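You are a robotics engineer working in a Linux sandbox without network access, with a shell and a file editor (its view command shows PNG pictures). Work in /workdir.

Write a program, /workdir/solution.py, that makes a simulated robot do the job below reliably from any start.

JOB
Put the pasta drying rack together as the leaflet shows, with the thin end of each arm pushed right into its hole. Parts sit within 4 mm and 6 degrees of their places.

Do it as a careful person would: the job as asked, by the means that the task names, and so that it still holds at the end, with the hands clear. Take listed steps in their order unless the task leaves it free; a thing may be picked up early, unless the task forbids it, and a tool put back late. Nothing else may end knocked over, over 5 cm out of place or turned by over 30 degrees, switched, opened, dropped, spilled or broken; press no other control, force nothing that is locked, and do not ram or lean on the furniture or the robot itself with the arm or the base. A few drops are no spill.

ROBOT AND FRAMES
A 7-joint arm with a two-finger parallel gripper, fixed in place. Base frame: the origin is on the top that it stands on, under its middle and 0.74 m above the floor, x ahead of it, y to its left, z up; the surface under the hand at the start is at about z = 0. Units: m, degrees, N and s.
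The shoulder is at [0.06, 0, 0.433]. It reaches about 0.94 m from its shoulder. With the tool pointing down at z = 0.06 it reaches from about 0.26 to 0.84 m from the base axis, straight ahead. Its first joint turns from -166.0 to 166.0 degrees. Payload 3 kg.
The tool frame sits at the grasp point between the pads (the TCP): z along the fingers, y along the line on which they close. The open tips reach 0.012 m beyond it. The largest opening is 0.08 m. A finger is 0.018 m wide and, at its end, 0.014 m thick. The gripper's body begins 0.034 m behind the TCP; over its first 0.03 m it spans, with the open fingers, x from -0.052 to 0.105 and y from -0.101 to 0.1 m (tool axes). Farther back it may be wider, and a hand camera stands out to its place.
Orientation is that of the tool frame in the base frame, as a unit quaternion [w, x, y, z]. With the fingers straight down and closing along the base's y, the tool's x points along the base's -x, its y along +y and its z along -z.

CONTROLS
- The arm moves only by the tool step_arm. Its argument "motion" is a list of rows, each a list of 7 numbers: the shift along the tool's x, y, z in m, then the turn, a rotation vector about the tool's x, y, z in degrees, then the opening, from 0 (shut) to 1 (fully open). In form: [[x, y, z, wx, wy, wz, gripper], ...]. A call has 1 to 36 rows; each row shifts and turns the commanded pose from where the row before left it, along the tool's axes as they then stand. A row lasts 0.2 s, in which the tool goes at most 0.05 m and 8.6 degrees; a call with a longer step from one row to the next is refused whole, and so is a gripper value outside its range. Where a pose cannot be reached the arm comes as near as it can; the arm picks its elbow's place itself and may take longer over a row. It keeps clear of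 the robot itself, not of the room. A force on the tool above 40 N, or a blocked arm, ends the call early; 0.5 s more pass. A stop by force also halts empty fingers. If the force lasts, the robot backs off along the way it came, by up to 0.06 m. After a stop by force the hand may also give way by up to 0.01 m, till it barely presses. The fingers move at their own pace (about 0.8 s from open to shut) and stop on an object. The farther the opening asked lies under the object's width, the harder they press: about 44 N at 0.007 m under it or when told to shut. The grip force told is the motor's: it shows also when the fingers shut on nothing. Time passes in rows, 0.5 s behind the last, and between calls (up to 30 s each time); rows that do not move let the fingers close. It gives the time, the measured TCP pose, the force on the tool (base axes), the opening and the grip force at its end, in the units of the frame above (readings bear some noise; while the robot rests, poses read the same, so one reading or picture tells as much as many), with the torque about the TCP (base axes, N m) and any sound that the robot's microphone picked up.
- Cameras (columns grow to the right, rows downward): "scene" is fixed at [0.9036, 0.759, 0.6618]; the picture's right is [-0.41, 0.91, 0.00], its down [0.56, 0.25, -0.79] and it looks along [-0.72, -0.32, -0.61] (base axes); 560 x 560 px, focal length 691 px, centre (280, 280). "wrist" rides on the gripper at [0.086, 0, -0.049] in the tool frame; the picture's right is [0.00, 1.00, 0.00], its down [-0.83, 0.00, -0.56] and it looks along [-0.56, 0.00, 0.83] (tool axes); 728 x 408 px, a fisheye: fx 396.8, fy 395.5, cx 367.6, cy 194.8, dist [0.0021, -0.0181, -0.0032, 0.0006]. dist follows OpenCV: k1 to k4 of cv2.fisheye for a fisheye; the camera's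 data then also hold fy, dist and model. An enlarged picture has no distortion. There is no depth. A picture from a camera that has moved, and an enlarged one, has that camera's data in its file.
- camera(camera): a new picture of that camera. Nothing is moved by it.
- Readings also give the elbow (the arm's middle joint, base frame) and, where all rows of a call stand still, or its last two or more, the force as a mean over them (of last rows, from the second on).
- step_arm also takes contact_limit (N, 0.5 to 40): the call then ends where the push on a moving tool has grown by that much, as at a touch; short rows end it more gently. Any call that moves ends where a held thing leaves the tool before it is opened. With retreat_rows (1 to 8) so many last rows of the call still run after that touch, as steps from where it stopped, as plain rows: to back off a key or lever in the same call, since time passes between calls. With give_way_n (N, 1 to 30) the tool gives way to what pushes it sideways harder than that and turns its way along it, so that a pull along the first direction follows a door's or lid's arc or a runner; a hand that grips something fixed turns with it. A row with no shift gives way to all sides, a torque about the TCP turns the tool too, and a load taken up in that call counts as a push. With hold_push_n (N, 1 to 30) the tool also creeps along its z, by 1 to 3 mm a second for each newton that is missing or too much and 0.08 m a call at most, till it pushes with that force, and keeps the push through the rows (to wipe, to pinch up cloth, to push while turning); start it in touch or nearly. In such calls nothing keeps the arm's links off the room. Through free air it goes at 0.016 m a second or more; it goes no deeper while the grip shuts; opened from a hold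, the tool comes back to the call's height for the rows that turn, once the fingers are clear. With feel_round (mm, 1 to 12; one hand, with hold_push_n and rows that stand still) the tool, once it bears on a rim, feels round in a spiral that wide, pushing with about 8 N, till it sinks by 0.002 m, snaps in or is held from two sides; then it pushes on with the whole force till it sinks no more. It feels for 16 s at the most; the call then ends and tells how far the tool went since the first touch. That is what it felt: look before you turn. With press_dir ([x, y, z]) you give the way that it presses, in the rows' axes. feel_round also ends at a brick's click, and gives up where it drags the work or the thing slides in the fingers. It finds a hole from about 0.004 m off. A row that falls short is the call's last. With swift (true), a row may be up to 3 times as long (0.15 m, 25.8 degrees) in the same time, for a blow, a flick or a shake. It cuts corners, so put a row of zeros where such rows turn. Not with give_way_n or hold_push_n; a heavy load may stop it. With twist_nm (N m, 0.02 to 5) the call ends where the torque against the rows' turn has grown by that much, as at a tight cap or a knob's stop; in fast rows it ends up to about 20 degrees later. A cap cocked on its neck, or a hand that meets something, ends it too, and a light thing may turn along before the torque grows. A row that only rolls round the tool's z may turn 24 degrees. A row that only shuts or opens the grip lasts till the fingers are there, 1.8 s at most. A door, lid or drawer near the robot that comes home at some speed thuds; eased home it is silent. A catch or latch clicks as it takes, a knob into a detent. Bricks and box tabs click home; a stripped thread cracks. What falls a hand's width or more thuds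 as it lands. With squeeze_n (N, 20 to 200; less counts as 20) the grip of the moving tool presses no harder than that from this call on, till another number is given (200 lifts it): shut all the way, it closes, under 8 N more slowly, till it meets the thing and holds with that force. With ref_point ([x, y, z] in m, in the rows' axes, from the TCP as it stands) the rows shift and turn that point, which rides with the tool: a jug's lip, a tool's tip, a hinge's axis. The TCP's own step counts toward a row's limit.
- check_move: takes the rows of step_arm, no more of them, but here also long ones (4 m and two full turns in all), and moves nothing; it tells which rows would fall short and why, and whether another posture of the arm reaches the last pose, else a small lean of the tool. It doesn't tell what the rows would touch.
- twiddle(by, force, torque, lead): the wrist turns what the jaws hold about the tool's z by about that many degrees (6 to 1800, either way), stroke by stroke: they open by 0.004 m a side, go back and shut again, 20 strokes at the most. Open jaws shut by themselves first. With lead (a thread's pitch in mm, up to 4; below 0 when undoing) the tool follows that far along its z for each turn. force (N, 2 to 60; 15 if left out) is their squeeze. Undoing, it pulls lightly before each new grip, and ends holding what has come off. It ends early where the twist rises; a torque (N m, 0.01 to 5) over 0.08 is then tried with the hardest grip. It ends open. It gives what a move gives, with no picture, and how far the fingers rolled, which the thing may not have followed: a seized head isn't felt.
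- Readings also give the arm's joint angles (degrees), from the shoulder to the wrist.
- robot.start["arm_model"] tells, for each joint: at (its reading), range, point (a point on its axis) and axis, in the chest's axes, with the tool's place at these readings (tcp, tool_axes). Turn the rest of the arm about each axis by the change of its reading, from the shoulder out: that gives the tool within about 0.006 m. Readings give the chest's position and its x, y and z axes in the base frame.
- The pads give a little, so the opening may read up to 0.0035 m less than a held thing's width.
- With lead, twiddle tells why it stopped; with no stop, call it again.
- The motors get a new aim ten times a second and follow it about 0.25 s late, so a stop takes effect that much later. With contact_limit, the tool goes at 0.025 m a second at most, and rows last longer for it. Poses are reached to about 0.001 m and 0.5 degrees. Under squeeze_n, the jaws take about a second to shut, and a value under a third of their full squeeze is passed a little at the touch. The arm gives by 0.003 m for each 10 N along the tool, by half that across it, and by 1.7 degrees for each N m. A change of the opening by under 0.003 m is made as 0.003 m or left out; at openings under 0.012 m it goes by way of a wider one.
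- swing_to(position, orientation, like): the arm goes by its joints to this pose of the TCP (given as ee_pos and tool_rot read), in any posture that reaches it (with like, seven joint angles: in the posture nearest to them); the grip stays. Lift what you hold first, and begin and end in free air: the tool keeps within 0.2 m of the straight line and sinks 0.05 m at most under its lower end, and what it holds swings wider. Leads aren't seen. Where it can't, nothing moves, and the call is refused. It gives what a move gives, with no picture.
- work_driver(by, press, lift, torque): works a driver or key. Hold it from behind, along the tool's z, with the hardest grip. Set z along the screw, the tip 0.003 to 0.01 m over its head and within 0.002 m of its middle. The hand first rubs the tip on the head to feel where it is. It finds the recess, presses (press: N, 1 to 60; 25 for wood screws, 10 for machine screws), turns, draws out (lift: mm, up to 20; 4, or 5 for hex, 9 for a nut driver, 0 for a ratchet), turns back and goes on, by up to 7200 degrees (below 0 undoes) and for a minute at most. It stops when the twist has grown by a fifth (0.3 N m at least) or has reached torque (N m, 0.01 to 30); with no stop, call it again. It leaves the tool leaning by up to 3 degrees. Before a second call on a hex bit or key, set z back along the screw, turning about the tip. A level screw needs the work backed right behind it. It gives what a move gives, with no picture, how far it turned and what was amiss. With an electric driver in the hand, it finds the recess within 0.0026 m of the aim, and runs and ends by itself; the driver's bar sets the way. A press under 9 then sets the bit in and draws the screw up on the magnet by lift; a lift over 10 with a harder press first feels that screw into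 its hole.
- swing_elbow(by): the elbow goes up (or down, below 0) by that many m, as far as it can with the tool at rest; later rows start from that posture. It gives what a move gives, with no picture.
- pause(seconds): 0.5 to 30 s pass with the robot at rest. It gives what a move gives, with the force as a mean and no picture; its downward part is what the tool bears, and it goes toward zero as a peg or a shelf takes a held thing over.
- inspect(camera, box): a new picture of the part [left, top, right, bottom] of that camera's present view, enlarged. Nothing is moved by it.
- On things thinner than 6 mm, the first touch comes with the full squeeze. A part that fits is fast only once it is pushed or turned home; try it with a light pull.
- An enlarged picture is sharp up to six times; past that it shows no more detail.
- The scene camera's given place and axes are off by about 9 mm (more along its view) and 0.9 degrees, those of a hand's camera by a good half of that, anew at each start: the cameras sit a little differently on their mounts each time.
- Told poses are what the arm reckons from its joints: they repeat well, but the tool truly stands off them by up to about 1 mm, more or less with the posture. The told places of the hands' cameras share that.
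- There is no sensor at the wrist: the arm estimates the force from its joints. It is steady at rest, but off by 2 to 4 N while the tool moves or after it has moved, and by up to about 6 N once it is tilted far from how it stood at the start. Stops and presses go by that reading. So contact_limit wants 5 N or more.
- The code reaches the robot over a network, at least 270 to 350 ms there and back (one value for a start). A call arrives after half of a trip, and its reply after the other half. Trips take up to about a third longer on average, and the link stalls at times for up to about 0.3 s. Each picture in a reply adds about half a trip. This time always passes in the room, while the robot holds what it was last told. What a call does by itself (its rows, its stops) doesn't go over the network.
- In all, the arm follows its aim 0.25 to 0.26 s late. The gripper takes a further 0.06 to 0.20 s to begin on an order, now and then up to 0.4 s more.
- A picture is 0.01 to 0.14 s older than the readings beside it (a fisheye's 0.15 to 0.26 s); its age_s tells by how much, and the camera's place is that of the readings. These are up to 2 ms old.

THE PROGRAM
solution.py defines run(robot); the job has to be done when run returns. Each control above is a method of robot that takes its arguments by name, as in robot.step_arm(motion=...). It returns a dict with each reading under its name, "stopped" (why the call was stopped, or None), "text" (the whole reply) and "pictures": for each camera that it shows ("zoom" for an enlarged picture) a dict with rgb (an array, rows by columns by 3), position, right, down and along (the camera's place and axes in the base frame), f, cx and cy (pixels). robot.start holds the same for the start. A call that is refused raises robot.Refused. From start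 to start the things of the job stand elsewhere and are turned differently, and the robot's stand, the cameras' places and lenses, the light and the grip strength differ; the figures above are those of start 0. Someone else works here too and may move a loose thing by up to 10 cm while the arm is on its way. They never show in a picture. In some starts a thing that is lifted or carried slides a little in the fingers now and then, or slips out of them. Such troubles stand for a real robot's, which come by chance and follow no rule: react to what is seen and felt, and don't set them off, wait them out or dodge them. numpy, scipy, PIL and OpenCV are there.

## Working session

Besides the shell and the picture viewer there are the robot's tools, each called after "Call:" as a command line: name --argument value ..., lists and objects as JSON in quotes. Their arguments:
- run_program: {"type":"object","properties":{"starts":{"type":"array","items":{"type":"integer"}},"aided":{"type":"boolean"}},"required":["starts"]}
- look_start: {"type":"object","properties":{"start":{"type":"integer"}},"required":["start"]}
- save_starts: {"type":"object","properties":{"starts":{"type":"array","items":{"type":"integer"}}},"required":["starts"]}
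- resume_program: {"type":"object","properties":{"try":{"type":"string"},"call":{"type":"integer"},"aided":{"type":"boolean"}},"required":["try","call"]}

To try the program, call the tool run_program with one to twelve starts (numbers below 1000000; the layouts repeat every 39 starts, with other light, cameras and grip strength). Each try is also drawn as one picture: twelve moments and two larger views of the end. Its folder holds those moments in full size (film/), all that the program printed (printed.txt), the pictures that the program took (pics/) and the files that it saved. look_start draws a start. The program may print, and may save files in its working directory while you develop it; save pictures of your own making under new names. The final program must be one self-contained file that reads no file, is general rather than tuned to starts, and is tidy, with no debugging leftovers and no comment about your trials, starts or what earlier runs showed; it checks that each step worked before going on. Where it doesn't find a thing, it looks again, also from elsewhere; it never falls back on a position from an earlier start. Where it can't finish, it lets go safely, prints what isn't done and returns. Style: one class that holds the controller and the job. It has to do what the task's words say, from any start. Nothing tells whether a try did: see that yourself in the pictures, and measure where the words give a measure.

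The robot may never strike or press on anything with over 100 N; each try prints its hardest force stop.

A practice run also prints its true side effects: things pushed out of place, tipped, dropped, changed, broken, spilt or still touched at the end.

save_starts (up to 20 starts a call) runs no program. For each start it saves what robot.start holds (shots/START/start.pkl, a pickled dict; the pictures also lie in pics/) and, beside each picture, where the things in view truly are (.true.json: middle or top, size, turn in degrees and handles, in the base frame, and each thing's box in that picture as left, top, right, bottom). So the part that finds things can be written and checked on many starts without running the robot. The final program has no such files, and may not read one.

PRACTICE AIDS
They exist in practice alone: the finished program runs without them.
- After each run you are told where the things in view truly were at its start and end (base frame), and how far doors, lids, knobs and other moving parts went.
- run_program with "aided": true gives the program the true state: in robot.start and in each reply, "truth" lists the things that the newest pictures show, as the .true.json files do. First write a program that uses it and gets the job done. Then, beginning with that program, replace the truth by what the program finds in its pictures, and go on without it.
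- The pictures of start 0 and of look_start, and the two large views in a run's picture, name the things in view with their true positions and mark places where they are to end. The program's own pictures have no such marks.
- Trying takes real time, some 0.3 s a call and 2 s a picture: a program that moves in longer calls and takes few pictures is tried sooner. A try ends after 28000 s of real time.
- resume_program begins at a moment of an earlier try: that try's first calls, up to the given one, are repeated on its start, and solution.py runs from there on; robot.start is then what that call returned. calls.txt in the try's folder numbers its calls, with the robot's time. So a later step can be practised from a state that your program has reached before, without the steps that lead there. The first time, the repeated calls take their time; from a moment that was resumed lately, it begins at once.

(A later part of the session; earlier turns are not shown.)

```bash
cd /workdir; cat src/c_vision.py src/d_find.py
```

```text
    # ---- Pictures ----

    @staticmethod
    def camera_pose(picture):
        return pose(np.column_stack([picture[key] for key in ('right', 'down', 'along')]), picture['position'])

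    def keep(self, picture, mounted=True):
        """Adds the camera's pose, the hand's state and a smoothed copy to a picture.

        The wrist camera's pose is derived from the tool's, so that what is seen agrees with what is commanded.
        """
        frame = self.tool @ self.wrist if mounted else self.camera_pose(picture)
        smooth = cv2.GaussianBlur(picture['rgb'].astype(np.float32), (0, 0), 0.8)
        return dict(picture, frame=frame, smooth=smooth, width=self.width, load=self.held, mounted=mounted)

    def picture(self):
        return self.keep(self.robot.camera(camera='wrist')['pictures']['wrist'])

    def zoom(self, points, border=0.008):
        """An enlarged wrist picture of the part of the view that shows these points."""
        seen = apply(np.linalg.inv(self.tool @ self.wrist @ self.mount), points)
        pixels = self.project(self.lens, seen)
        size = np.array(self.lens['rgb'].shape[1::-1])
        reach = np.ptp(np.clip(pixels, 0, size), axis=0).max() / 2 + border * self.lens['f'] / seen[:, 2].mean()
        reach = np.clip(reach, 40, size[1] / 2)
        middle = np.clip((pixels.min(0) + pixels.max(0)) / 2, reach, size - reach)
        box = np.r_[middle - reach, middle + reach].round().astype(int).tolist()
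        return self.keep(self.robot.inspect(camera='wrist', box=box)['pictures']['zoom'])

    def eye(self, picture):
        """Where the camera truly stood."""
        return picture['frame'] @ self.mount if picture['mounted'] else picture['frame']

    def hand_in(self, picture):
        return picture['frame'] @ np.linalg.inv(self.wrist)

    @staticmethod
    def project(picture, points):
        """Pixels of points given in the camera's frame."""
        flat = points[..., :2] / np.maximum(points[..., 2:], 1e-4)
        if 'dist' in picture:
            radius = np.linalg.norm(flat, axis=-1, keepdims=True) + 1e-9
            angle = np.arctan(radius)
            flat = flat * angle * np.polyval([*picture['dist'][::-1], 1], angle ** 2) / radius
        return flat * [picture['f'], picture.get('fy', picture['f'])] + [picture['cx'] - 0.5, picture['cy'] - 0.5]

    def in_sight(self, picture, points, boxes=()):
        """Which points lie in the picture with neither the hand nor one of the boxes before them."""
        eye = self.eye(picture)
        seen = apply(np.linalg.inv(eye), points)
        pixels = self.project(picture, seen)
        clear = (seen[:, 2] > 0.015) & ((pixels > 3) & (pixels < np.array(picture['rgb'].shape[1::-1]) - 4)).all(1)
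        boxes = list(boxes)
        if picture['mounted']:
            for side, (y, z, half) in itertools.product((-1, 1), FINGER_BOXES):
                frame = self.hand_in(picture) @ shift(0, side * (picture['width'] / 2 + y), z)
                boxes.append((frame, half, 0.0015))
            if picture['load']:
                kind, grip = picture['load']
                boxes += self.boxes([(kind, self.hand_in(picture) @ grip)], 0.001)
        for frame, half, padding in boxes:
            back = np.linalg.inv(frame)
            origin = apply(back, eye[:3, 3])
            rays = apply(back, points) - origin + 1e-12
            hits = (np.array([-1, 1])[:, None, None] * (np.array(half) + padding) - origin) / rays
            enter, leave = hits.min(0).max(1), hits.max(0).min(1)
            clear &= (enter > leave) | (enter > 1) | (leave < 0)
        return clear

    # ---- Measuring parts by their outlines ----

    def outline(self, picture, kind, place, fine=True):
        """Points along a part's outline in its own frame, their normals in the picture, and which are on its rim."""
        view = np.linalg.inv(self.eye(picture)) @ place
        near = fine and np.linalg.norm(view[:3, 3]) < picture['f'] / 4000
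        pieces = [apply(view, corners) for corners in SHAPES[kind] + FACES.get(kind, []) * int(near)]
        solids = set(range(len(SHAPES[kind])))
        flats = [np.float32(piece[:, :2] / np.maximum(piece[:, 2:], 0.002)) for piece in pieces]
        hulls = [cv2.convexHull(flat, returnPoints=False).ravel() for flat in flats]
        points, normals, rims = [], [], []
        for k, (piece, hull) in enumerate(zip(pieces, hulls)):
            first, along = piece[hull], piece[np.roll(hull, -1)] - piece[hull]
            lengths = np.linalg.norm(self.project(picture, first + along) - self.project(picture, first), axis=1)
            ends = np.r_[0, np.cumsum(np.minimum(lengths, 3000) + 1e-6)]
            side, share = np.divmod(np.interp(np.arange(2, ends[-1], 5), ends, np.arange(len(ends))), 1)
            side = side.astype(int)
            on = first[side] + share[:, None] * along[side]
            tangent = unit(self.project(picture, on + 1e-4 * unit(along[side])) - self.project(picture, on))
            outer = np.ones(len(on), bool)
            for other in solids - {k} if k in solids else ():
                ring = flats[other][hulls[other]]
                out = unit((np.roll(ring, -1, 0) - ring)[:, ::-1] * [1, -1])
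                outer &= (((on[:, :2] / on[:, 2:])[:, None] - ring) * out).sum(2).max(1) > 2 / picture['f']
            points.append(on[outer])
            normals.append(tangent[outer, ::-1] * [1, -1])
            rims += [k in solids] * outer.sum()
        return apply(np.linalg.inv(view), np.vstack(points)), np.vstack(normals), np.array(rims, bool)

    @staticmethod
    def edges(picture, pixels, normals, reach, on_table):
        """How far along each normal the best edge lies, in pixels, and whether there is one.

        On the pale table an arm's shadow stands out more than the arm, so there the hue counts most.
        """
        steps = np.arange(-reach - 1.5, reach + 1.6, 0.5)
        profile = 0
        for aside in (-1.5, 0, 1.5):
            spots = np.float32(pixels[:, None] + steps[:, None] * normals[:, None]
                               + aside * normals[:, None, ::-1] * [1, -1])
            profile += cv2.remap(picture['smooth'], spots[..., 0], spots[..., 1], cv2.INTER_CUBIC,
                                 borderMode=cv2.BORDER_REPLICATE) / 3
        warmth = profile[..., 0] - profile[..., 2]
        warmth *= WARMTH_WEIGHT / (profile[..., 0] + profile[..., 2] + 30) if on_table else 1.4
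        profile = np.dstack([profile, warmth])
        strength, steps = np.linalg.norm(profile[:, 2:] - profile[:, :-2], axis=2), steps[1:-1]
        left, here, right = strength[:, :-2], strength[:, 1:-1], strength[:, 2:]
        score = here * ((here >= left) & (here > right)) * np.exp(-0.5 * (steps[1:-1] / reach) ** 2)
        best = np.arange(len(pixels)), score.argmax(1)
        bend = np.minimum(left[best] - 2 * here[best] + right[best], -1e-6)
        return steps[1:-1][best[1]] + 0.25 * (left[best] - right[best]) / bend, score[best] > 4

    def fit(self, things, pictures, reach, boxes=(), calibrate=False):
        """Lays the outlines of things on the edges in the pictures.

        Each thing is (kind, guessed pose, spread), the spread being how far the guess may be
        off along and about its own axes (m, degrees). With calibrate, the wrist camera's seat
        is fitted too. Returns for each thing its pose, its support (the share of its outline
        that lies on edges) and how many points of that outline are in sight.
        """
        spreads = np.array([spread for _, _, spread in things] + [MOUNT_SPREAD], float)
        spreads[:, 3:] = np.radians(spreads[:, 3:])
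        spreads = spreads.ravel() * np.repeat([1] * len(things) + [calibrate], 6)
        moves, mount, fine = np.zeros((len(things) + 1, 6)), self.mount, reach < 0.001
        for reach in [*np.geomspace(reach, 0.0006, 2 + int(np.log2(reach / 0.0004))), 0.0004, 0.0004]:
            rows, misses, support = [], [], np.zeros((len(things), 2))
            for (k, (kind, guess, _)), picture in itertools.product(enumerate(things), pictures):
                place = guess @ nudge(moves[k])
                points, normals, on_rim = self.outline(picture, kind, place, fine)
                shown = self.in_sight(picture, apply(place, points), boxes)
                if shown.sum() < 5:
                    continue
                view = np.linalg.inv(self.eye(picture)) @ place
                points, normals, seen = points[shown], normals[shown], apply(view, points[shown])
                pixels = self.project(picture, seen)
                window = max(2.0, reach * picture['f'] / np.median(np.linalg.norm(seen, axis=1)))
                miss, found = self.edges(picture, pixels, normals, window, kind == 'arm' and guess[2, 3] < BOARD_TOP)
                support[k] += np.exp(-(2 * miss[found] / window) ** 2).sum(), on_rim[shown].sum()
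                slope = np.column_stack([((self.project(picture, seen + 1e-6 * way) - pixels) * normals).sum(1) / 1e-6
                                         for way in np.eye(3)])
                own = slope @ view[:3, :3]
                row = np.zeros((len(miss), len(moves), 6))
                row[:, k] = np.c_[own, np.cross(points, own)]
                row[:, -1] = -np.c_[slope, np.cross(seen, slope)] * picture['mounted']
                rows.append(row[found].reshape(-1, len(spreads)) * spreads / (window / 4))
                misses.append(miss[found] / (window / 4))
            if not rows:
                break
            rows, misses = np.vstack(rows), np.concatenate(misses)
            so_far, step = moves.ravel() / np.maximum(spreads, 1e-12), np.zeros(len(spreads))
            for softness in (4, 2, 1, 1, 1, 1):
                weighted = rows.T * 0.15 / (1 + ((rows @ step - misses) / softness) ** 2)
                step = np.linalg.solve(weighted @ rows + np.eye(len(step)), weighted @ misses - so_far)
            moves += (step * spreads).reshape(-1, 6)
            self.mount = mount @ nudge(moves[-1])
        return [(guess @ nudge(move), hits / max(count, 30), max(count, 30))
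                for (_, guess, _), move, (hits, count) in zip(things, moves, support)]

    # ---- Finding things by their colours ----

    def along_sight(self, picture, points, height):
        """The points slid along their lines of sight to that height."""
        eye = self.eye(picture)[:3, 3]
        return eye + (points - eye) * (eye[2] - height) / (eye[2] - points[..., 2:])

    @staticmethod
    def materials(picture, colours):
        """How much each of some colours from a picture looks like table, board, pale and dark wood and cloth."""
        sample = np.log(picture['smooth'][::4, ::4].reshape(-1, 3) + 2)
        low, high = np.percentile(sample[:, 1], [55, 85])
        white = np.median(sample[(sample[:, 1] >= low) & (sample[:, 1] <= high)], axis=0)
        red, green, blue = (np.log(colours + 2) - white).transpose(2, 0, 1)
        warmth = red - blue
        wood = ramp(warmth, 0.15, 0.3) * ramp(green - blue, 0.08, 0.16) * ramp(red - green, -0.1, 0)
        pale = ramp(green + 4 * (2 * green - red - blue), -0.6, -0.2)
        table = ramp(np.abs(warmth), 0.2, 0.1) * ramp(green, -0.6, -0.35)
        board = ramp(warmth, -0.06, -0.14) * ramp(green, -1.5, -1.1) * ramp(green - blue, 0.1, 0)
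        cloth = ramp(green - red, 0.1, 0.2) * ramp(green - blue, 0.05, 0.15)
        return np.float32(np.dstack([table, board, wood * pale, wood * (1 - pale), cloth]))

    def board_on_table(self, picture):
        """The picture in greys, with the table light, the board dark and all else halfway."""
        greys = cv2.GaussianBlur(self.materials(picture, picture['smooth']) @ np.float32([100, -100, 0, 0, 0]),
                                 (0, 0), 1.5)
        return dict(picture, smooth=np.dstack([greys] * 3))

    def chart(self, picture, frame, reach, cell, boxes=()):
        """Maps of the materials that show on a square of a level plane."""
        side = np.arange(-round(reach / cell), round(reach / cell) + 1) * cell
        points = apply(frame, np.dstack([*np.meshgrid(side, side), np.zeros((len(side),) * 2)]))
        pixels = np.float32(self.project(picture, apply(np.linalg.inv(self.eye(picture)), points)))
        shown = self.in_sight(picture, self.along_sight(picture, points.reshape(-1, 3), 0), boxes)
        colours = cv2.remap(picture['smooth'], pixels[..., 0], pixels[..., 1], cv2.INTER_LINEAR)
        return self.materials(picture, colours) * shown.reshape(len(side), -1, 1)

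    @staticmethod
    def search(maps, cell, pattern, angles):
        """How well a pattern matches the maps at each cell, and at which angle it does best."""
        reach = max(np.hypot(*np.abs(np.reshape(box, (2, 2))).max(1)) for box, _ in pattern)
        x, y = np.meshgrid(*[np.arange(-int(reach / cell) - 1, int(reach / cell) + 2) * cell] * 2)
        best, best_angle = np.full(maps.shape[:2], -np.inf), np.zeros(maps.shape[:2])
        for angle in angles:
            c, s = np.cos(np.radians(angle)), np.sin(np.radians(angle))
            u, v, kernel = c * x + s * y, c * y - s * x, 0
            for (left, right, near, far), weights in pattern:
                inside = ramp(np.minimum(np.minimum(u - left, right - u), np.minimum(v - near, far - v)),
                              -cell / 2, cell / 2)
                kernel += np.float32(inside[..., None] / inside.sum() * weights)
            score = sum(cv2.filter2D(maps[..., k], -1, kernel[..., k], borderType=cv2.BORDER_CONSTANT)
                        for k in range(4) if kernel[..., k].any())
            best_angle[score > best], best = angle, np.maximum(score, best)
        return best, best_angle

    def matches(self, kind, picture, frame, reach, boxes=()):
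        """Where round a frame a thing's pattern matches, best first. The poses' x runs along the pattern's."""
        height, cell, angles = SEARCHES[kind]
        frame = frame @ shift(Z * height)
        score, angle = self.search(self.chart(picture, frame, reach, cell, boxes), cell, PATTERNS[kind], angles)
        rows, columns = np.nonzero((score >= cv2.dilate(score, np.ones((5, 5)))) & (score > 0.5))
        middle = len(score) // 2
        return [frame @ shift((c - middle) * cell, (r - middle) * cell, 0) @ turn(Z, angle[r, c])
                for r, c in sorted(zip(rows, columns), key=lambda spot: -score[spot])]

    def floors(self, point):
        """The heights of what a part may be resting on at a point, the likeliest first."""
        x, y, _ = apply(np.linalg.inv(self.board), point)
        on_foot = 'foot' in self.parts and np.abs(
            apply(np.linalg.inv(self.parts['foot']), point)[:2]).max() < FOOT_HALF + 0.015
        outside = max(abs(x) - BOARD_HALF[0], abs(y) - BOARD_HALF[1])
        options = [(BOARD_TOP + FOOT_HEIGHT, on_foot), (RAIL_TOP, 0.12 < abs(x) < 0.31 and -0.15 < y < 0.06),
                   (BOARD_TOP, outside < 0.015), (0, outside > -0.015)]
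        return [height for height, possible in options if possible]

    def lays(self, picture, match, radius, half):
        """How a bar may lie whose pattern matched there, as middle and direction.

        Either it is level, or one end is down and the other just so high that it clears what is under it.
        """
        middle, along = match[:3, 3], match[:3, 0]
        lays = [(self.along_sight(picture, middle, floor + radius), along) for floor in self.floors(middle)]
        spots = np.linspace(-half, half, 30)
        lays = [(at, way) for at, way in lays if self.room((at + spots[:, None] * way).T[None], radius, self.rails()) > -0.004]
        pale = self.chart(picture, match, 0.16, 0.002)[80, :, 2] > 0.3
        run = np.flatnonzero(np.cumsum(~pale) == np.sum(~pale[:81]))
        ends = middle + 0.002 * (run[[0, -1], None] - 79.5) * along
        props = [(self.board, (*BOARD_HALF, BOARD_TOP), 0)] + self.rails() + self.boxes(
            [(kind, place) for kind, place in self.things()
             if kind == 'foot' or np.linalg.norm((middle_of(kind, place) - middle)[:2]) > 0.02])
        for low, high in (ends, ends[::-1]) if len(run) > 30 else ():
            for floor in self.floors(low):
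                start = self.along_sight(picture, low, floor + radius)
                ways = unit(self.along_sight(picture, high, start[2] + np.arange(0, 0.12, 0.003)[:, None]) - start)
                first = np.argmax(self.room(start[:, None] + ways[..., None] * (spots + half), radius, props) > -0.002)
                lays += [(start + half * ways[first], ways[first])] * int(first > 0)
        return lays

    def guesses(self, kind, picture, match):
        """The poses that a thing may have whose pattern matched there."""
        middle, along = match[:3, 3], match[:3, 0]
        if kind in ('board', 'foot'):
            return [axes(middle * [1, 1, 0] + Z * BOARD_TOP * (kind == 'foot'), along, Z)]
        if kind == 'head':
            return [axes(self.along_sight(picture, middle, floor + 0.028) - 0.028 * Z, along, Z) @ turn(Z, yaw)
                    for floor in self.floors(middle) for yaw in (0, 15, 30)]
        if kind == 'post':
            return [axes(at, Z, way) for at, way in self.lays(picture, match, POST_HALF, POST_REACH)]
        return [axes(at, Z, sign * way) @ shift(Z * ARM_LENGTH / 2)
                for at, way in self.lays(picture, match, ARM_RADIUS, ARM_LENGTH / 2) for sign in (1, -1)]

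    def best_fit(self, kind, guesses, pictures, reach, spread, boxes=()):
        """Of the fits from several guesses, the likeliest first, the one that explains most, and its support."""
        fits = [self.fit([(kind, guess, spread)], pictures, reach, boxes)[0] for guess in guesses]
        merits = [(support - 0.35 - 0.002 * rank) * count for rank, (_, support, count) in enumerate(fits)]
        return fits[np.argmax(merits)][:2] if fits else (None, 0)

    def fit_lying(self, kind, guesses, pictures, reach, boxes=()):
        """The best fit of a loose part: flat on what is known to be under it, unless it clearly lies otherwise."""
        if kind not in ('post', 'arm'):
            return self.best_fit(kind, guesses, pictures, reach, SPREADS[kind], boxes)
        flat = self.best_fit(kind, [guess for guess in guesses if abs(guess[2, 2]) < 0.02], pictures, reach,
                             SPREADS[kind], boxes)
        free = flat if flat[1] > 0.75 else self.best_fit(kind, guesses, pictures, reach, SPREADS['aslant'], boxes)
        if free[1] < flat[1] + 0.08:
            return flat
        height, tilt = middle_of(kind, free[0])[2], abs(free[0][2, 2]) * ARM_LENGTH / 2
        differs = flat[0] is None or abs(height - middle_of(kind, flat[0])[2]) + tilt > 0.007
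        return free if differs and height - tilt > 0.001 else flat

    def spot(self, kind, pictures, count=1):
        """Finds up to so many more parts of a kind."""
        found = []
        for picture in pictures:
            known = [(k, place) for k, place in self.things() if kind != 'foot' and (k != 'foot' or kind == 'head')]
            masks = self.boxes(known + [(kind, place) for place in found], 0.002)
            masks.append((self.board @ LEAFLET_BOX[0], LEAFLET_BOX[1], -0.01))
            matches = [match for match in self.matches(kind, picture, self.board @ shift(0, -0.1, 0), 0.6, masks)
                       if TABLE_Y[0] < apply(np.linalg.inv(self.board), match[:3, 3])[1] < TABLE_Y[1]]
            for match in matches[:count + 3]:
                place, support = self.fit_lying(kind, self.guesses(kind, picture, match), pictures, 0.006,
                                                self.boxes(known))
                others = [middle_of(k, other) for k, other in known + [(kind, place) for place in found] if k == kind]
                if (support > 0.5 and not self.is_phantom(kind, place)
                        and all(np.linalg.norm(middle_of(kind, place) - other) > 0.006 for other in others)):
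                    found.append(place)
                if len(found) == count:
                    return found
        return found

    def view(self, target, distance, facing, spread=180, lean=0):
        """Moves so that the wrist camera sees a point from that distance, if it can.

        The camera's side of the hand points toward `facing`, give or take `spread`, and
        the line of sight leans that way by about `lean`.
        """
        sight = self.wrist[:3, 3] + distance * turn(Y, -SIGHT)[:3, 2]
        poses, costs = [], []
        for yaw, pitch, bank in itertools.product(range(-150, 181, 30), (0, -15, 12), (0, -15, 15, -30, 30)):
            if abs(yaw) <= spread or (spread == 0 and yaw == 180):
                down = turn(Z, facing + yaw) @ turn(X, 180)
                poses.append([shift(target) @ down @ turn(X, bank) @ turn(Y, SIGHT + lean + pitch) @ shift(-sight)])
                costs.append(abs(pitch) / 20 + abs(bank) / 25 + (abs(yaw) / 120 if 0 < spread < 180 else 0))
        return self.go(poses, costs, least=0.02) is not None
```

```bash
cd /workdir; cat src/e_stock.py src/f_hands.py
```

```text
    # ---- Taking stock ----

    def find_board(self):
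        """Finds the board roughly, from the scene camera or else by looking round with the hand."""
        for bearing in (None, None, 0, 50, -50, 100, -100):
            if bearing is None:
                picture = self.keep(self.robot.camera(camera='scene')['pictures']['scene'], mounted=False)
            elif self.view(apply(turn(Z, bearing), 0.5 * X), 0.55, bearing, 0):
                picture = self.picture()
            for match in self.matches('board', picture, np.eye(4), 1.0)[:1]:
                self.board = self.guesses('board', picture, match)[0]
                return
        raise RuntimeError('The board with the parts is nowhere to be seen.')

    def outlooks(self):
        """Pictures of the board and the table round it, from one side after another."""
        for x, y, distance, facing, leeway in OUTLOOKS:
            if self.view(apply(self.board, (x, y, 0.02)), distance, heading(self.board[:3, 0]) + facing, leeway):
                yield self.picture()

    def map_table(self, pictures):
        """Notes where the table is bare, and how far each place is from the cloth."""
        maps = np.max([self.chart(picture, self.board, 0.5, 0.01) for picture in pictures], axis=0)
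        self.bare = maps[..., 0]
        cloth = np.uint8(maps[..., 4] > np.maximum(self.bare, 0.5))
        cloth = cv2.morphologyEx(cloth, cv2.MORPH_CLOSE, np.ones((5, 5)))
        inside, outside = (0.01 * cv2.distanceTransform(side, cv2.DIST_L2, 3) for side in (cloth, 1 - cloth))
        if inside.max() > 0.07:
            self.off_cloth = outside - inside

    def calibrate(self, pictures, things, reach):
        """Fits the board, some parts and the wrist camera's seat to the same pictures."""
        things = [('board', self.board)] + things
        fits = self.fit([(kind, place, SPREADS[kind]) for kind, place in things], pictures, reach, calibrate=True)
        self.board = fits[0][0]
        if fits[0][1] < 0.45:
            self.board, self.mount = None, np.eye(4)
            raise RuntimeError("The board isn't where it seemed to be.")

    def missing(self):
        """How many of each kind are not accounted for."""
        kinds = [kind for kind, _ in self.things() + ([self.held] if self.held else [])]
        return {kind: count - kinds.count(kind) for kind, count in KIT.items() if kinds.count(kind) < count}

    def take_stock(self):
        """Finds all parts, first where they were, looking from more and more sides while one is missing."""
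        fresh = self.board is None
        if fresh:
            self.find_board()
        if not self.held:
            self.set_opening(FULL_OPENING)
        outlooks = self.outlooks()
        pictures = list(itertools.islice(outlooks, 3))
        if fresh and pictures:
            for match in self.matches('board', pictures[0], self.board, 0.45)[:1]:
                self.board = self.guesses('board', pictures[0], match)[0]
            self.calibrate([self.board_on_table(picture) for picture in pictures], [], 0.025)
            self.calibrate(pictures, [], 0.004)
        while not self.place_foot(pictures[:4]):
            further = next(outlooks, None)
            if further is None and self.held:
                return
            if further is None:
                raise RuntimeError("The foot can't be found.")
            pictures.insert(0, further)
        trusted = self.source is None or self.check_rack()
        for kind, place in self.things():
            if self.is_loose(kind, place):
                seen, support = self.fit_lying(kind, [place], pictures[:4], 0.003, self.others(place))
                self.move_part(kind, place, seen if support > 0.5 and not self.is_phantom(kind, seen) else None)
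        while True:
            for kind, count in self.missing().items():
                for place in self.spot(kind, pictures[:4], count):
                    self.move_part(kind, None, place)
            further = next(outlooks, None) if self.missing() else None
            if further is None:
                break
            pictures.insert(0, further)
        if fresh:
            self.calibrate(pictures[:4], self.things(), 0.003)
        self.map_table(pictures)
        self.stale = not trusted

    def is_phantom(self, kind, place):
        """Whether close looks have twice failed to show a part that seemed to lie there."""
        return sum(np.linalg.norm(middle_of(kind, place) - miss) < 0.015 for miss in self.not_seen) > 1

    def is_loose(self, kind, place):
        return any(place is arm for arm in self.loose_arms) if kind == 'arm' else kind not in self.fixed | {'foot'}

    def others(self, place):
        """The boxes of the parts that may hide the one at that place."""
        return self.boxes([(kind, other) for kind, other in self.things() if other is not place and kind != 'foot'])

    def place_foot(self, pictures):
        """Finds the foot, much of which may be hidden; what is fixed to it goes along. Returns whether it was seen."""
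        found = self.spot('foot', pictures)
        if not found and 'foot' in self.parts:
            seen, support = self.fit_lying('foot', [self.parts['foot']], pictures, 0.004, self.others(None))
            found = [seen] if support > 0.55 else []
        for foot in found:
            turned = heading((np.linalg.inv(self.parts.get('foot', foot)) @ foot)[:3, 0])
            self.parts['foot'] = foot @ turn(Z, -90 * round(turned / 90))
            self.parts.update({kind: self.home(kind) for kind in self.fixed})
        return bool(found)

    def measure_head(self, picture, hole=None):
        """The head's pose on the post, which has some play, and how well it fits the picture.

        A picture of one hole's face doesn't tell the head's height, and there it may be pushed far along that hole.
        """
        home = self.home('head')
        head = self.parts['head'] if 'head' in self.fixed else home
        grid = [np.array([x, y, 0]) for x, y in itertools.product((0, 1, -1), repeat=2)]
        if hole is None:
            head, offsets = shift(Z * (home[2, 3] - head[2, 3])) @ head, [0.004 * way for way in grid]
        else:
            offsets = [0.003 * k * turn(Z, 45 * hole)[:3, 0] for k in sorted(range(-4, 5), key=abs)]
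        masks = self.boxes([('arm', self.seat(filled) @ shift(-PIN * Z)) for filled in self.filled])
        for reach in (0.002, 0.0006, 0.0006):
            spread = (0.003, 0.003, 0.0007 if hole is None and reach < 0.001 else 0.0001, 0.1, 0.1, 2)
            head, support = self.best_fit('head', [head @ shift(way) for way in offsets], [picture], reach, spread, masks)
            top, offsets = apply(head, Z * HEAD_HEIGHT), [0.0012 * way for way in grid]
            head = axes(top, head[:3, 0], top - self.post_pivot()) @ shift(-Z * HEAD_HEIGHT)
        return head, support

    def measure_post(self, picture):
        return self.best_fit('post', [self.home('post')], [picture], 0.003, (0.002, 0.002, 0.0005, 0.5, 0.5, 1))

    def post_pivot(self):
        return apply(self.parts['foot'], Z * (FOOT_HEIGHT - TENON / 2))

    def shoulder_gap(self, picture, hole):
        """How far an arm's shoulder stands off the head: the first edge on the way in that is too sharp for a shadow."""
        outs, angles = np.arange(0.016, -0.0005, -0.0001), np.radians(np.arange(-70, 71, 2))
        skin = apply(self.seat(hole, 0), np.dstack(np.broadcast_arrays(
            ARM_RADIUS * np.cos(angles), ARM_RADIUS * np.sin(angles), -PIN - outs[:, None])))
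        pixels = np.float32(self.project(picture, apply(np.linalg.inv(self.eye(picture)), skin)))
        shade = np.log(5 + cv2.remap(picture['smooth'], pixels[..., 0], pixels[..., 1], cv2.INTER_LINEAR))
        shown = self.in_sight(picture, skin.reshape(-1, 3), self.boxes([('head', self.parts['head'])], 0.0004))
        shown = shown.reshape(len(outs), -1)
        bend = (np.abs(shade[8:] - 2 * shade[4:-4] + shade[:-8]).mean(2) * shown[8:] * shown[:-8]).mean(1)
        return outs[8 + np.argmax(bend > 0.19)] if bend.max() > 0.19 else 0.0

    def measure_arm(self, picture, hole):
        """How far the arm of a hole stands out of it and points aside, and how well that fits the picture."""
        out, masks = self.shoulder_gap(picture, hole), self.boxes([('head', self.parts['head'])], 0.0005)
        straight = self.seat(hole, -SAG * out, out)
        arm, support = self.best_fit('arm', [straight @ swivel(yaw) for yaw in (0, 2, -2, 4, -4)], [picture], 0.002,
                                     SPREADS['in hole'], masks)
        arm = self.fit([('arm', arm, SPREADS['in hole'])], [picture], 0.0006, masks)[0][0]
        aside = middle_of('arm', np.linalg.inv(straight) @ arm)[1]
        return (out, np.degrees(2 * aside / (ARM_LENGTH - PIN))), support

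    def check_rack(self):
        """Looks at what stands on the foot, and from further sides while less is seen than should be there.

        Returns whether the look can be trusted; a held arm may hide what seems to be gone.
        """
        top = apply(self.home('head'), Z * HOLE_HEIGHT)
        fixed, seating = set(), {}
        for leeway in (180, 60, 60):
            moved = self.view(top, 0.2, heading(self.tool[:3, 0]) + 120, leeway, 0 if 'head' in self.fixed else 20)
            if not moved and leeway == 180:
                if self.held:
                    return False
                raise RuntimeError("The rack can't be looked at.")
            picture = self.zoom(top + 0.06 * np.array([X, -X, Y, -Y, 0.2 * Z, -Z]))
            head, support = self.measure_head(picture)
            if support > HEAD_SEEN:
                fixed, self.parts['head'] = {'post', 'head'}, head
                for hole in range(8):
                    seen, support = self.measure_arm(picture, hole)
                    if support > 0.6:
                        seating[hole] = seen
            elif self.measure_post(picture)[1] > 0.8:
                fixed.add('post')
            if fixed >= self.fixed and set(seating) >= self.filled:
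                break
        else:
            if self.held:
                return False
        self.fixed, self.filled, self.seating = fixed, set(seating), seating
        if fixed:
            self.parts['post'] = self.home('post')
        return True

    # ---- Picking up and laying down ----

    @staticmethod
    def grips(kind, any_way=False):
        """Ways to take a part, as (tool's pose above it, tool's pose on it, cost) in the part's frame.

        The wrist camera faces the end that goes in. With any_way, an arm may be taken
        as it can only be laid elsewhere.
        """
        if kind == 'head':
            holds = [(turn(Z, 45 * k) @ shift(Z * (HEAD_HEIGHT - 0.016)) @ turn(X, 180), pitch, 0, abs(pitch) / 15)
                     for k in range(8) for pitch in (0, 12, -12, 24, -24)]
        elif kind == 'post':
            holds = [(axes(-end * back * Z, end * Z, -X) @ turn(X, roll), pitch, short,
                      abs(roll) / 10 + abs(back - 0.021) * 30 + abs(pitch - 24) / 20 + short * 50)
                     for end, back, roll, pitch, short in itertools.product(
                         (1, -1), (0.021, 0.006, 0.036), (0, 4, -4, 8, -8), (24, 14), (0.003, 0.006))]
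        elif any_way:
            holds = [(axes(-back * Z, end * Z, -X) @ turn(X, roll), pitch, shallow(pitch),
                      abs(roll) / 20 + abs(back - 0.085) * 10 + abs(pitch - 10) / 40)
                     for end, back, roll, pitch in itertools.product(
                         (1, -1), (0.085, 0.066, 0.106, 0.024, 0.156), (0, 12, -12, 24, -24), (10, -8, 28, 44, 60))]
        else:
            holds = [(axes(-back * Z, Z, -X) @ turn(X, roll), pitch, short,
                      abs(roll) / 25 + (0.066 - back) * 40 + abs(pitch - 18) / 30 + short * 100)
                     for back, roll, pitch in itertools.product((0.066, 0.045), (0, 10, -10, 20, -20), (18, 4, 30, -10))
                     for short in (0.003, 0.006, shallow(pitch))]
        rise = 0.07 if kind == 'head' else 0.055
        return [(frame @ shift(-rise * Z) @ turn(Y, pitch) @ shift(-short * Z),
                 frame @ turn(Y, pitch) @ shift(-short * Z), cost) for frame, pitch, short, cost in holds]

    def move_part(self, kind, old, new):
        """Notes that a loose part lies at another place; None stands for the hand."""
        if kind == 'arm':
            self.loose_arms = [arm for arm in self.loose_arms if arm is not old] + [new] * (new is not None)
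        elif new is None:
            del self.parts[kind]
        else:
            self.parts[kind] = new

    def look_closely(self, kind, place, in_hole):
        """Where a part lies that the hand hovers over. An arm may have rolled, or lie the other way round."""
        pictures, boxes, guesses = [self.picture()], self.others(place), [place]
        lying_arm = kind == 'arm' and not in_hole
        if lying_arm:
            guesses += [place @ shift(0, side * 0.005 * k, 0) for k in range(1, 6) for side in (1, -1)]
            guesses += self.guesses(kind, pictures[0], axes(middle_of(kind, place), place[:3, 2], Z))[::2]
        elif in_hole:
            guesses += [place @ swivel(yaw) for yaw in (2, -2, 4, -4)]
        seen, support = self.fit_lying(kind, guesses, pictures, 0.004, boxes)
        if lying_arm and support > 0.4:
            ways = seen, seen @ shift(-ARM_LENGTH * Z) @ turn(X, 180)
            guesses = [way @ shift(0.005 * k * Z) for k in sorted(range(-5, 6), key=abs) for way in ways]
            seen, support = self.fit_lying(kind, guesses, pictures, 0.003, boxes)
        if support < 0.5:
            self.not_seen.append(middle_of(kind, place))
            raise RuntimeError(f"The {kind} isn't where it was.")
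        self.move_part(kind, place, seen)
        return seen

    def take_hold(self, kind, place, grips, in_hole=False):
        """Grips a loose part, unless a close look shows that it lies otherwise. Returns whether it could get there."""
        costs = [cost + 4 * sum(np.abs((place @ on - failed) * [1, 1, 1, 8]).max() < 0.1 for failed in self.failed_grips)
                 for _, on, cost in grips]
        for opening in (OPENINGS[kind], WIDTHS[kind] + 0.006):
            number = self.go([[place @ above, place @ on] for above, on, _ in grips], costs,
                             opening=opening, travel=opening)
            if number is not None:
                break
        else:
            return False
        above, on, _ = grips[number]
        seen = self.look_closely(kind, place, in_hole)
        distance, angle = gap(seen @ on, place @ on)
        if distance > 0.005 or angle > 6:
            return True
        self.failed_grips.append(seen @ on)
        self.glide(seen @ above)
        self.touch(seen @ on)
        if gap(self.tool, seen @ on)[0] > 0.003:
            self.glide(seen @ above)
            raise RuntimeError(f'Something is in the way to the {kind}.')
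        self.set_opening(0)
        if not -0.004 < self.width - WIDTHS[kind] < 0.002:
            self.set_opening(opening)
            self.glide(seen @ above)
            raise RuntimeError(f"The {kind} isn't between the fingers as it should be.")
        self.failed_grips.pop()
        self.move_part(kind, seen, None)
        self.held = kind, self.squared(kind, np.linalg.inv(self.tool) @ seen)
        self.source, self.way_out, self.misfits = self.tool @ self.held[1], seen @ above, 0
        return True

    def pick(self, kind, place, grips):
        """Goes to a loose part and picks it up. Returns whether it could get there."""
        reached = self.take_hold(kind, place, grips)
        if self.held:
            lifted = shift(0.008 * Z) @ self.aim
            self.run_rows([lifted] + between(lifted, self.way_out, 0.015, 4))
        return reached

    def pushes(self, kind, place):
        """Ways to push a part, as (the fingertips' poses, the part's pose afterwards).

        It is pushed from one side, or on one end and a little aside, which draws that end off what it lies along.
        """
        frame = axes(middle_of(kind, place), Z, place[:3, 0 if kind == 'head' else 2]) @ turn(Y, 90)
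        ways = [(way, WIDTHS[kind] / 2, 0.04, 0) for way in (90, 270)]
        ways += [(way, LENGTHS[kind] / 2, far, side * veer) for way, side, (far, veer) in itertools.product(
            (0, 180), (1, -1), ((0.05, 0.028), (0.03, 0.022)))]
        for way, half, far, veer in ways:
            push, aside = frame @ turn(Z, way), 0.007 * np.sign(veer)
            tips = [(-0.025, 0, 0.055), (-0.025, 0, 0), (-0.012, 0, 0), (far / 2 - 0.012, veer / 2, 0),
                    (far - 0.012, veer, 0)]
            motion = shift(far, veer / 2, 0) @ turn(Z, -np.degrees(veer / 2 / half))
            yield ([push @ shift(-half, aside, 0) @ shift(tip) for tip in tips],
                   push @ motion @ np.linalg.inv(push) @ place)

    def shove(self, kind, place):
        """Pushes a part with the shut fingertips to where it can be gripped. Returns whether there is a way."""
        self.move_part(kind, place, None)
        grips, load, options = self.grips(kind, any_way=True), np.array(LOADS[kind]), []
        for rank, (tips, after) in enumerate(self.pushes(kind, place)):
            free = self.room(apply(after, load[:, :3]).T[None], 0.002, self.obstacles()) > 0
            ways = self.choose([[after @ above, after @ on] for above, on, _ in grips] if free else [],
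                               [cost for *_, cost in grips], WIDTHS[kind] + 0.006)
            for (*_, cost), yaw, pitch in itertools.product(ways[:1], range(0, 360, 90), (0, 25, -25, 45, 60)):
                hand = turn(Z, yaw) @ turn(X, 180) @ turn(Y, pitch) @ shift(-(shallow(pitch) + 0.0015) * Z)
                options.append((np.array(tips) @ hand, cost + (rank > 1) + abs(pitch) / 40 + self.random.random()))
        number = self.go([stroke for stroke, _ in options], [cost for _, cost in options], opening=0, travel=0)
        self.move_part(kind, None, place)
        if number is None:
            return False
        _, start, near, _, end = options[number][0]
        if self.touch(start):
            self.run_rows(between(start, near, 0.004, 1) + between(near, end, 0.004, 1) + [end], contact_limit=8)
        self.glide(shift(0.055 * Z) @ self.aim)
        self.stale = True
        return True

    @staticmethod
    def squared(kind, grip):
        """A part's pose in the tool frame once the pads have centred it and turned it flat."""
        middle, along = grip[:3, 3] * [1, 0, 1], grip[:3, 2] * [1, 0, 1]
        if kind == 'head':
            return axes(middle, X, along)
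        return axes(middle, -Z, along * np.sign(along[0]) if kind == 'post' else along)

    def measure_load(self, picture):
        """Notes how the held part now sits in the fingers. Returns whether that could be seen."""
        (kind, grip), hand = self.held, self.hand_in(picture)
        pivot = {'arm': (0.005, 0.0007, 0.003, 0.4, 5, 0), 'post': (0.003, 0.002, 0, 1, 3, 0.3),
                 'head': (0.003, 0.001, 0.002, 0.4, 3, 0.5)}[kind]
        swings = [turn(Y, angle) for angle in sorted(range(-36, 37, 4), key=abs)]
        slides = [np.eye(4)] + [shift(size * way) for size in (0.004, -0.004, 0.009, -0.009) for way in (X, Z)]
        for slips in (slides[:1], swings + slides, slides, swings):
            seen, support = self.best_fit(kind, [hand @ slip @ grip for slip in slips], [dict(picture, load=None)],
                                          0.002, pivot)
            if support > 0.85:
                break
            grip = np.linalg.inv(hand) @ seen if len(slips) > 1 else grip
        if support < 0.55:
            return False
        for _ in range(3 if kind == 'arm' else 1):
            seen = self.fit([(kind, seen, pivot)], [dict(picture, load=None)], 0.0006)[0][0]
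        self.held = picture['load'] = kind, np.linalg.inv(hand) @ seen
        return True

    def check_load(self, picture):
        if not self.measure_load(picture):
            raise RuntimeError(f"It isn't clear how the {self.held[0]} sits in the fingers.")

    def carrying(self, place):
        """The tool's pose that brings the held part to that place."""
        return place @ np.linalg.inv(self.held[1])

    def let_go(self, away):
        """Opens the fingers and draws them back to that pose."""
        kind, self.held = self.held[0], None
        self.set_opening(OPENINGS[kind])
        self.glide(away, 0.015)

    def free_spots(self):
        """Places on the bare table from which an arm can go into the rack however full that is, with their costs.

        A place costs more the more of the others it takes up.
        """
        def line(arm):
            return apply(np.linalg.inv(self.board) @ arm, np.linspace(0 * Z, -ARM_LENGTH * Z, 9))[:, :2]

        def crowds(arm, lines):
            return cdist(np.reshape(lines, (-1, 2)), line(arm)).reshape(-1, 9 * 9).min(1) < 0.044

        bare = cv2.erode(self.bare, np.ones((5, 5))) > 0.5
        taken, spots = [line(arm) for arm in self.loose_arms], []
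        for x, y, way in itertools.product(np.arange(-8, 9) * 0.045, np.arange(4) * 0.045 - 0.34, range(0, 360, 45)):
            spot = self.board @ shift(x, y, ARM_RADIUS) @ turn(Z, way) @ axes(X * ARM_LENGTH / 2, Z, X)
            column, row = np.round(line(spot) / 0.01 + 50).astype(int).T
            if row.min() > 13 and bare[row, column].all() and not crowds(spot, taken).any():
                spots.append(spot)
        grips = [grip for grip in self.grips('arm') if grip[1][1, 1] ** 2 > 0.999 and grip[1][0, 3] > 0.007][:4]
        hole_costs = np.array(list(self.hole_costs(grips).values()))
        usable = []
        for spot, (numbers, costs, barred) in zip(spots, self.ways_to_take(spots, grips)):
            costs = (costs + hole_costs[:, numbers])[:, ~barred.any(1)].min(1, initial=RELAY_COST)
            if costs.min() < RELAY_COST:
                usable.append((spot, costs.mean()))
        usable = sorted(usable, key=lambda option: option[1])[:40]
        lines = [line(spot) for spot, _ in usable]
        return [(spot, cost + 6 * crowds(spot, lines).mean()) for spot, cost in usable]

    def set_aside(self):
        """Lays the held part down: an arm on the bare table, anything else where it came from."""
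        kind = self.held[0]
        spots = self.free_spots() if kind not in ('post', 'head') and 'head' in self.fixed else []
        options = [(spot @ turn(Z, roll), cost + abs(roll) / 12) for spot, cost in spots for roll in (0, 12, -12)]
        options.append((self.source, 2 * RELAY_COST))
        strokes = [[shift(rise * Z) @ self.carrying(spot) for rise in (0.05, 0.008)] for spot, _ in options]
        number = None if kind == 'hanging arm' else self.go(
            strokes, [cost for _, cost in options], opening=OPENINGS[kind], least=-0.001)
        if number is None:
            self.shed(spots)
            return
        self.measure_load(self.picture())
        spot = options[number][0]
        self.glide(shift(0.02 * Z) @ self.carrying(spot))
        self.touch(shift(-0.001 * Z) @ self.carrying(spot))
        self.glide(shift(0.008 * abs(self.aim[2, 1]) * Z) @ self.aim)
        self.let_go(shift(0.05 * Z) @ self.carrying(spot))
        level = (spot[:3, 0], Z) if kind == 'head' else (Z, spot[:3, 2])
        self.move_part(kind, None, axes(spot[:3, 3], *level))

    def shed(self, spots):
        """Lowers an arm aslant, however it hangs in the fingers, till the table has turned it flat, and lets go."""
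        high, low, flat = (axes(height * X - 0.02 * Z, Z, -X) @ turn(Y, pitch)
                           for height, pitch in ((0.19, -35), (0.06, -35), (0.012, 5)))
        way = [high] + between(high, low, 0.0047, 2) + between(low, flat, 0.005, 2)
        number = self.go([spot @ way[::4] for spot, _ in spots], [cost for _, cost in spots], opening=OPENINGS['arm'])
        if number is None:
            raise RuntimeError(f'There is no room to lay the {self.held[0]} down.')
        spot = spots[number][0]
        self.run_rows(spot @ way, contact_limit=10)
        self.let_go(spot @ (low if self.aim[2, 3] < 0.06 else high))
        self.stale = True
```

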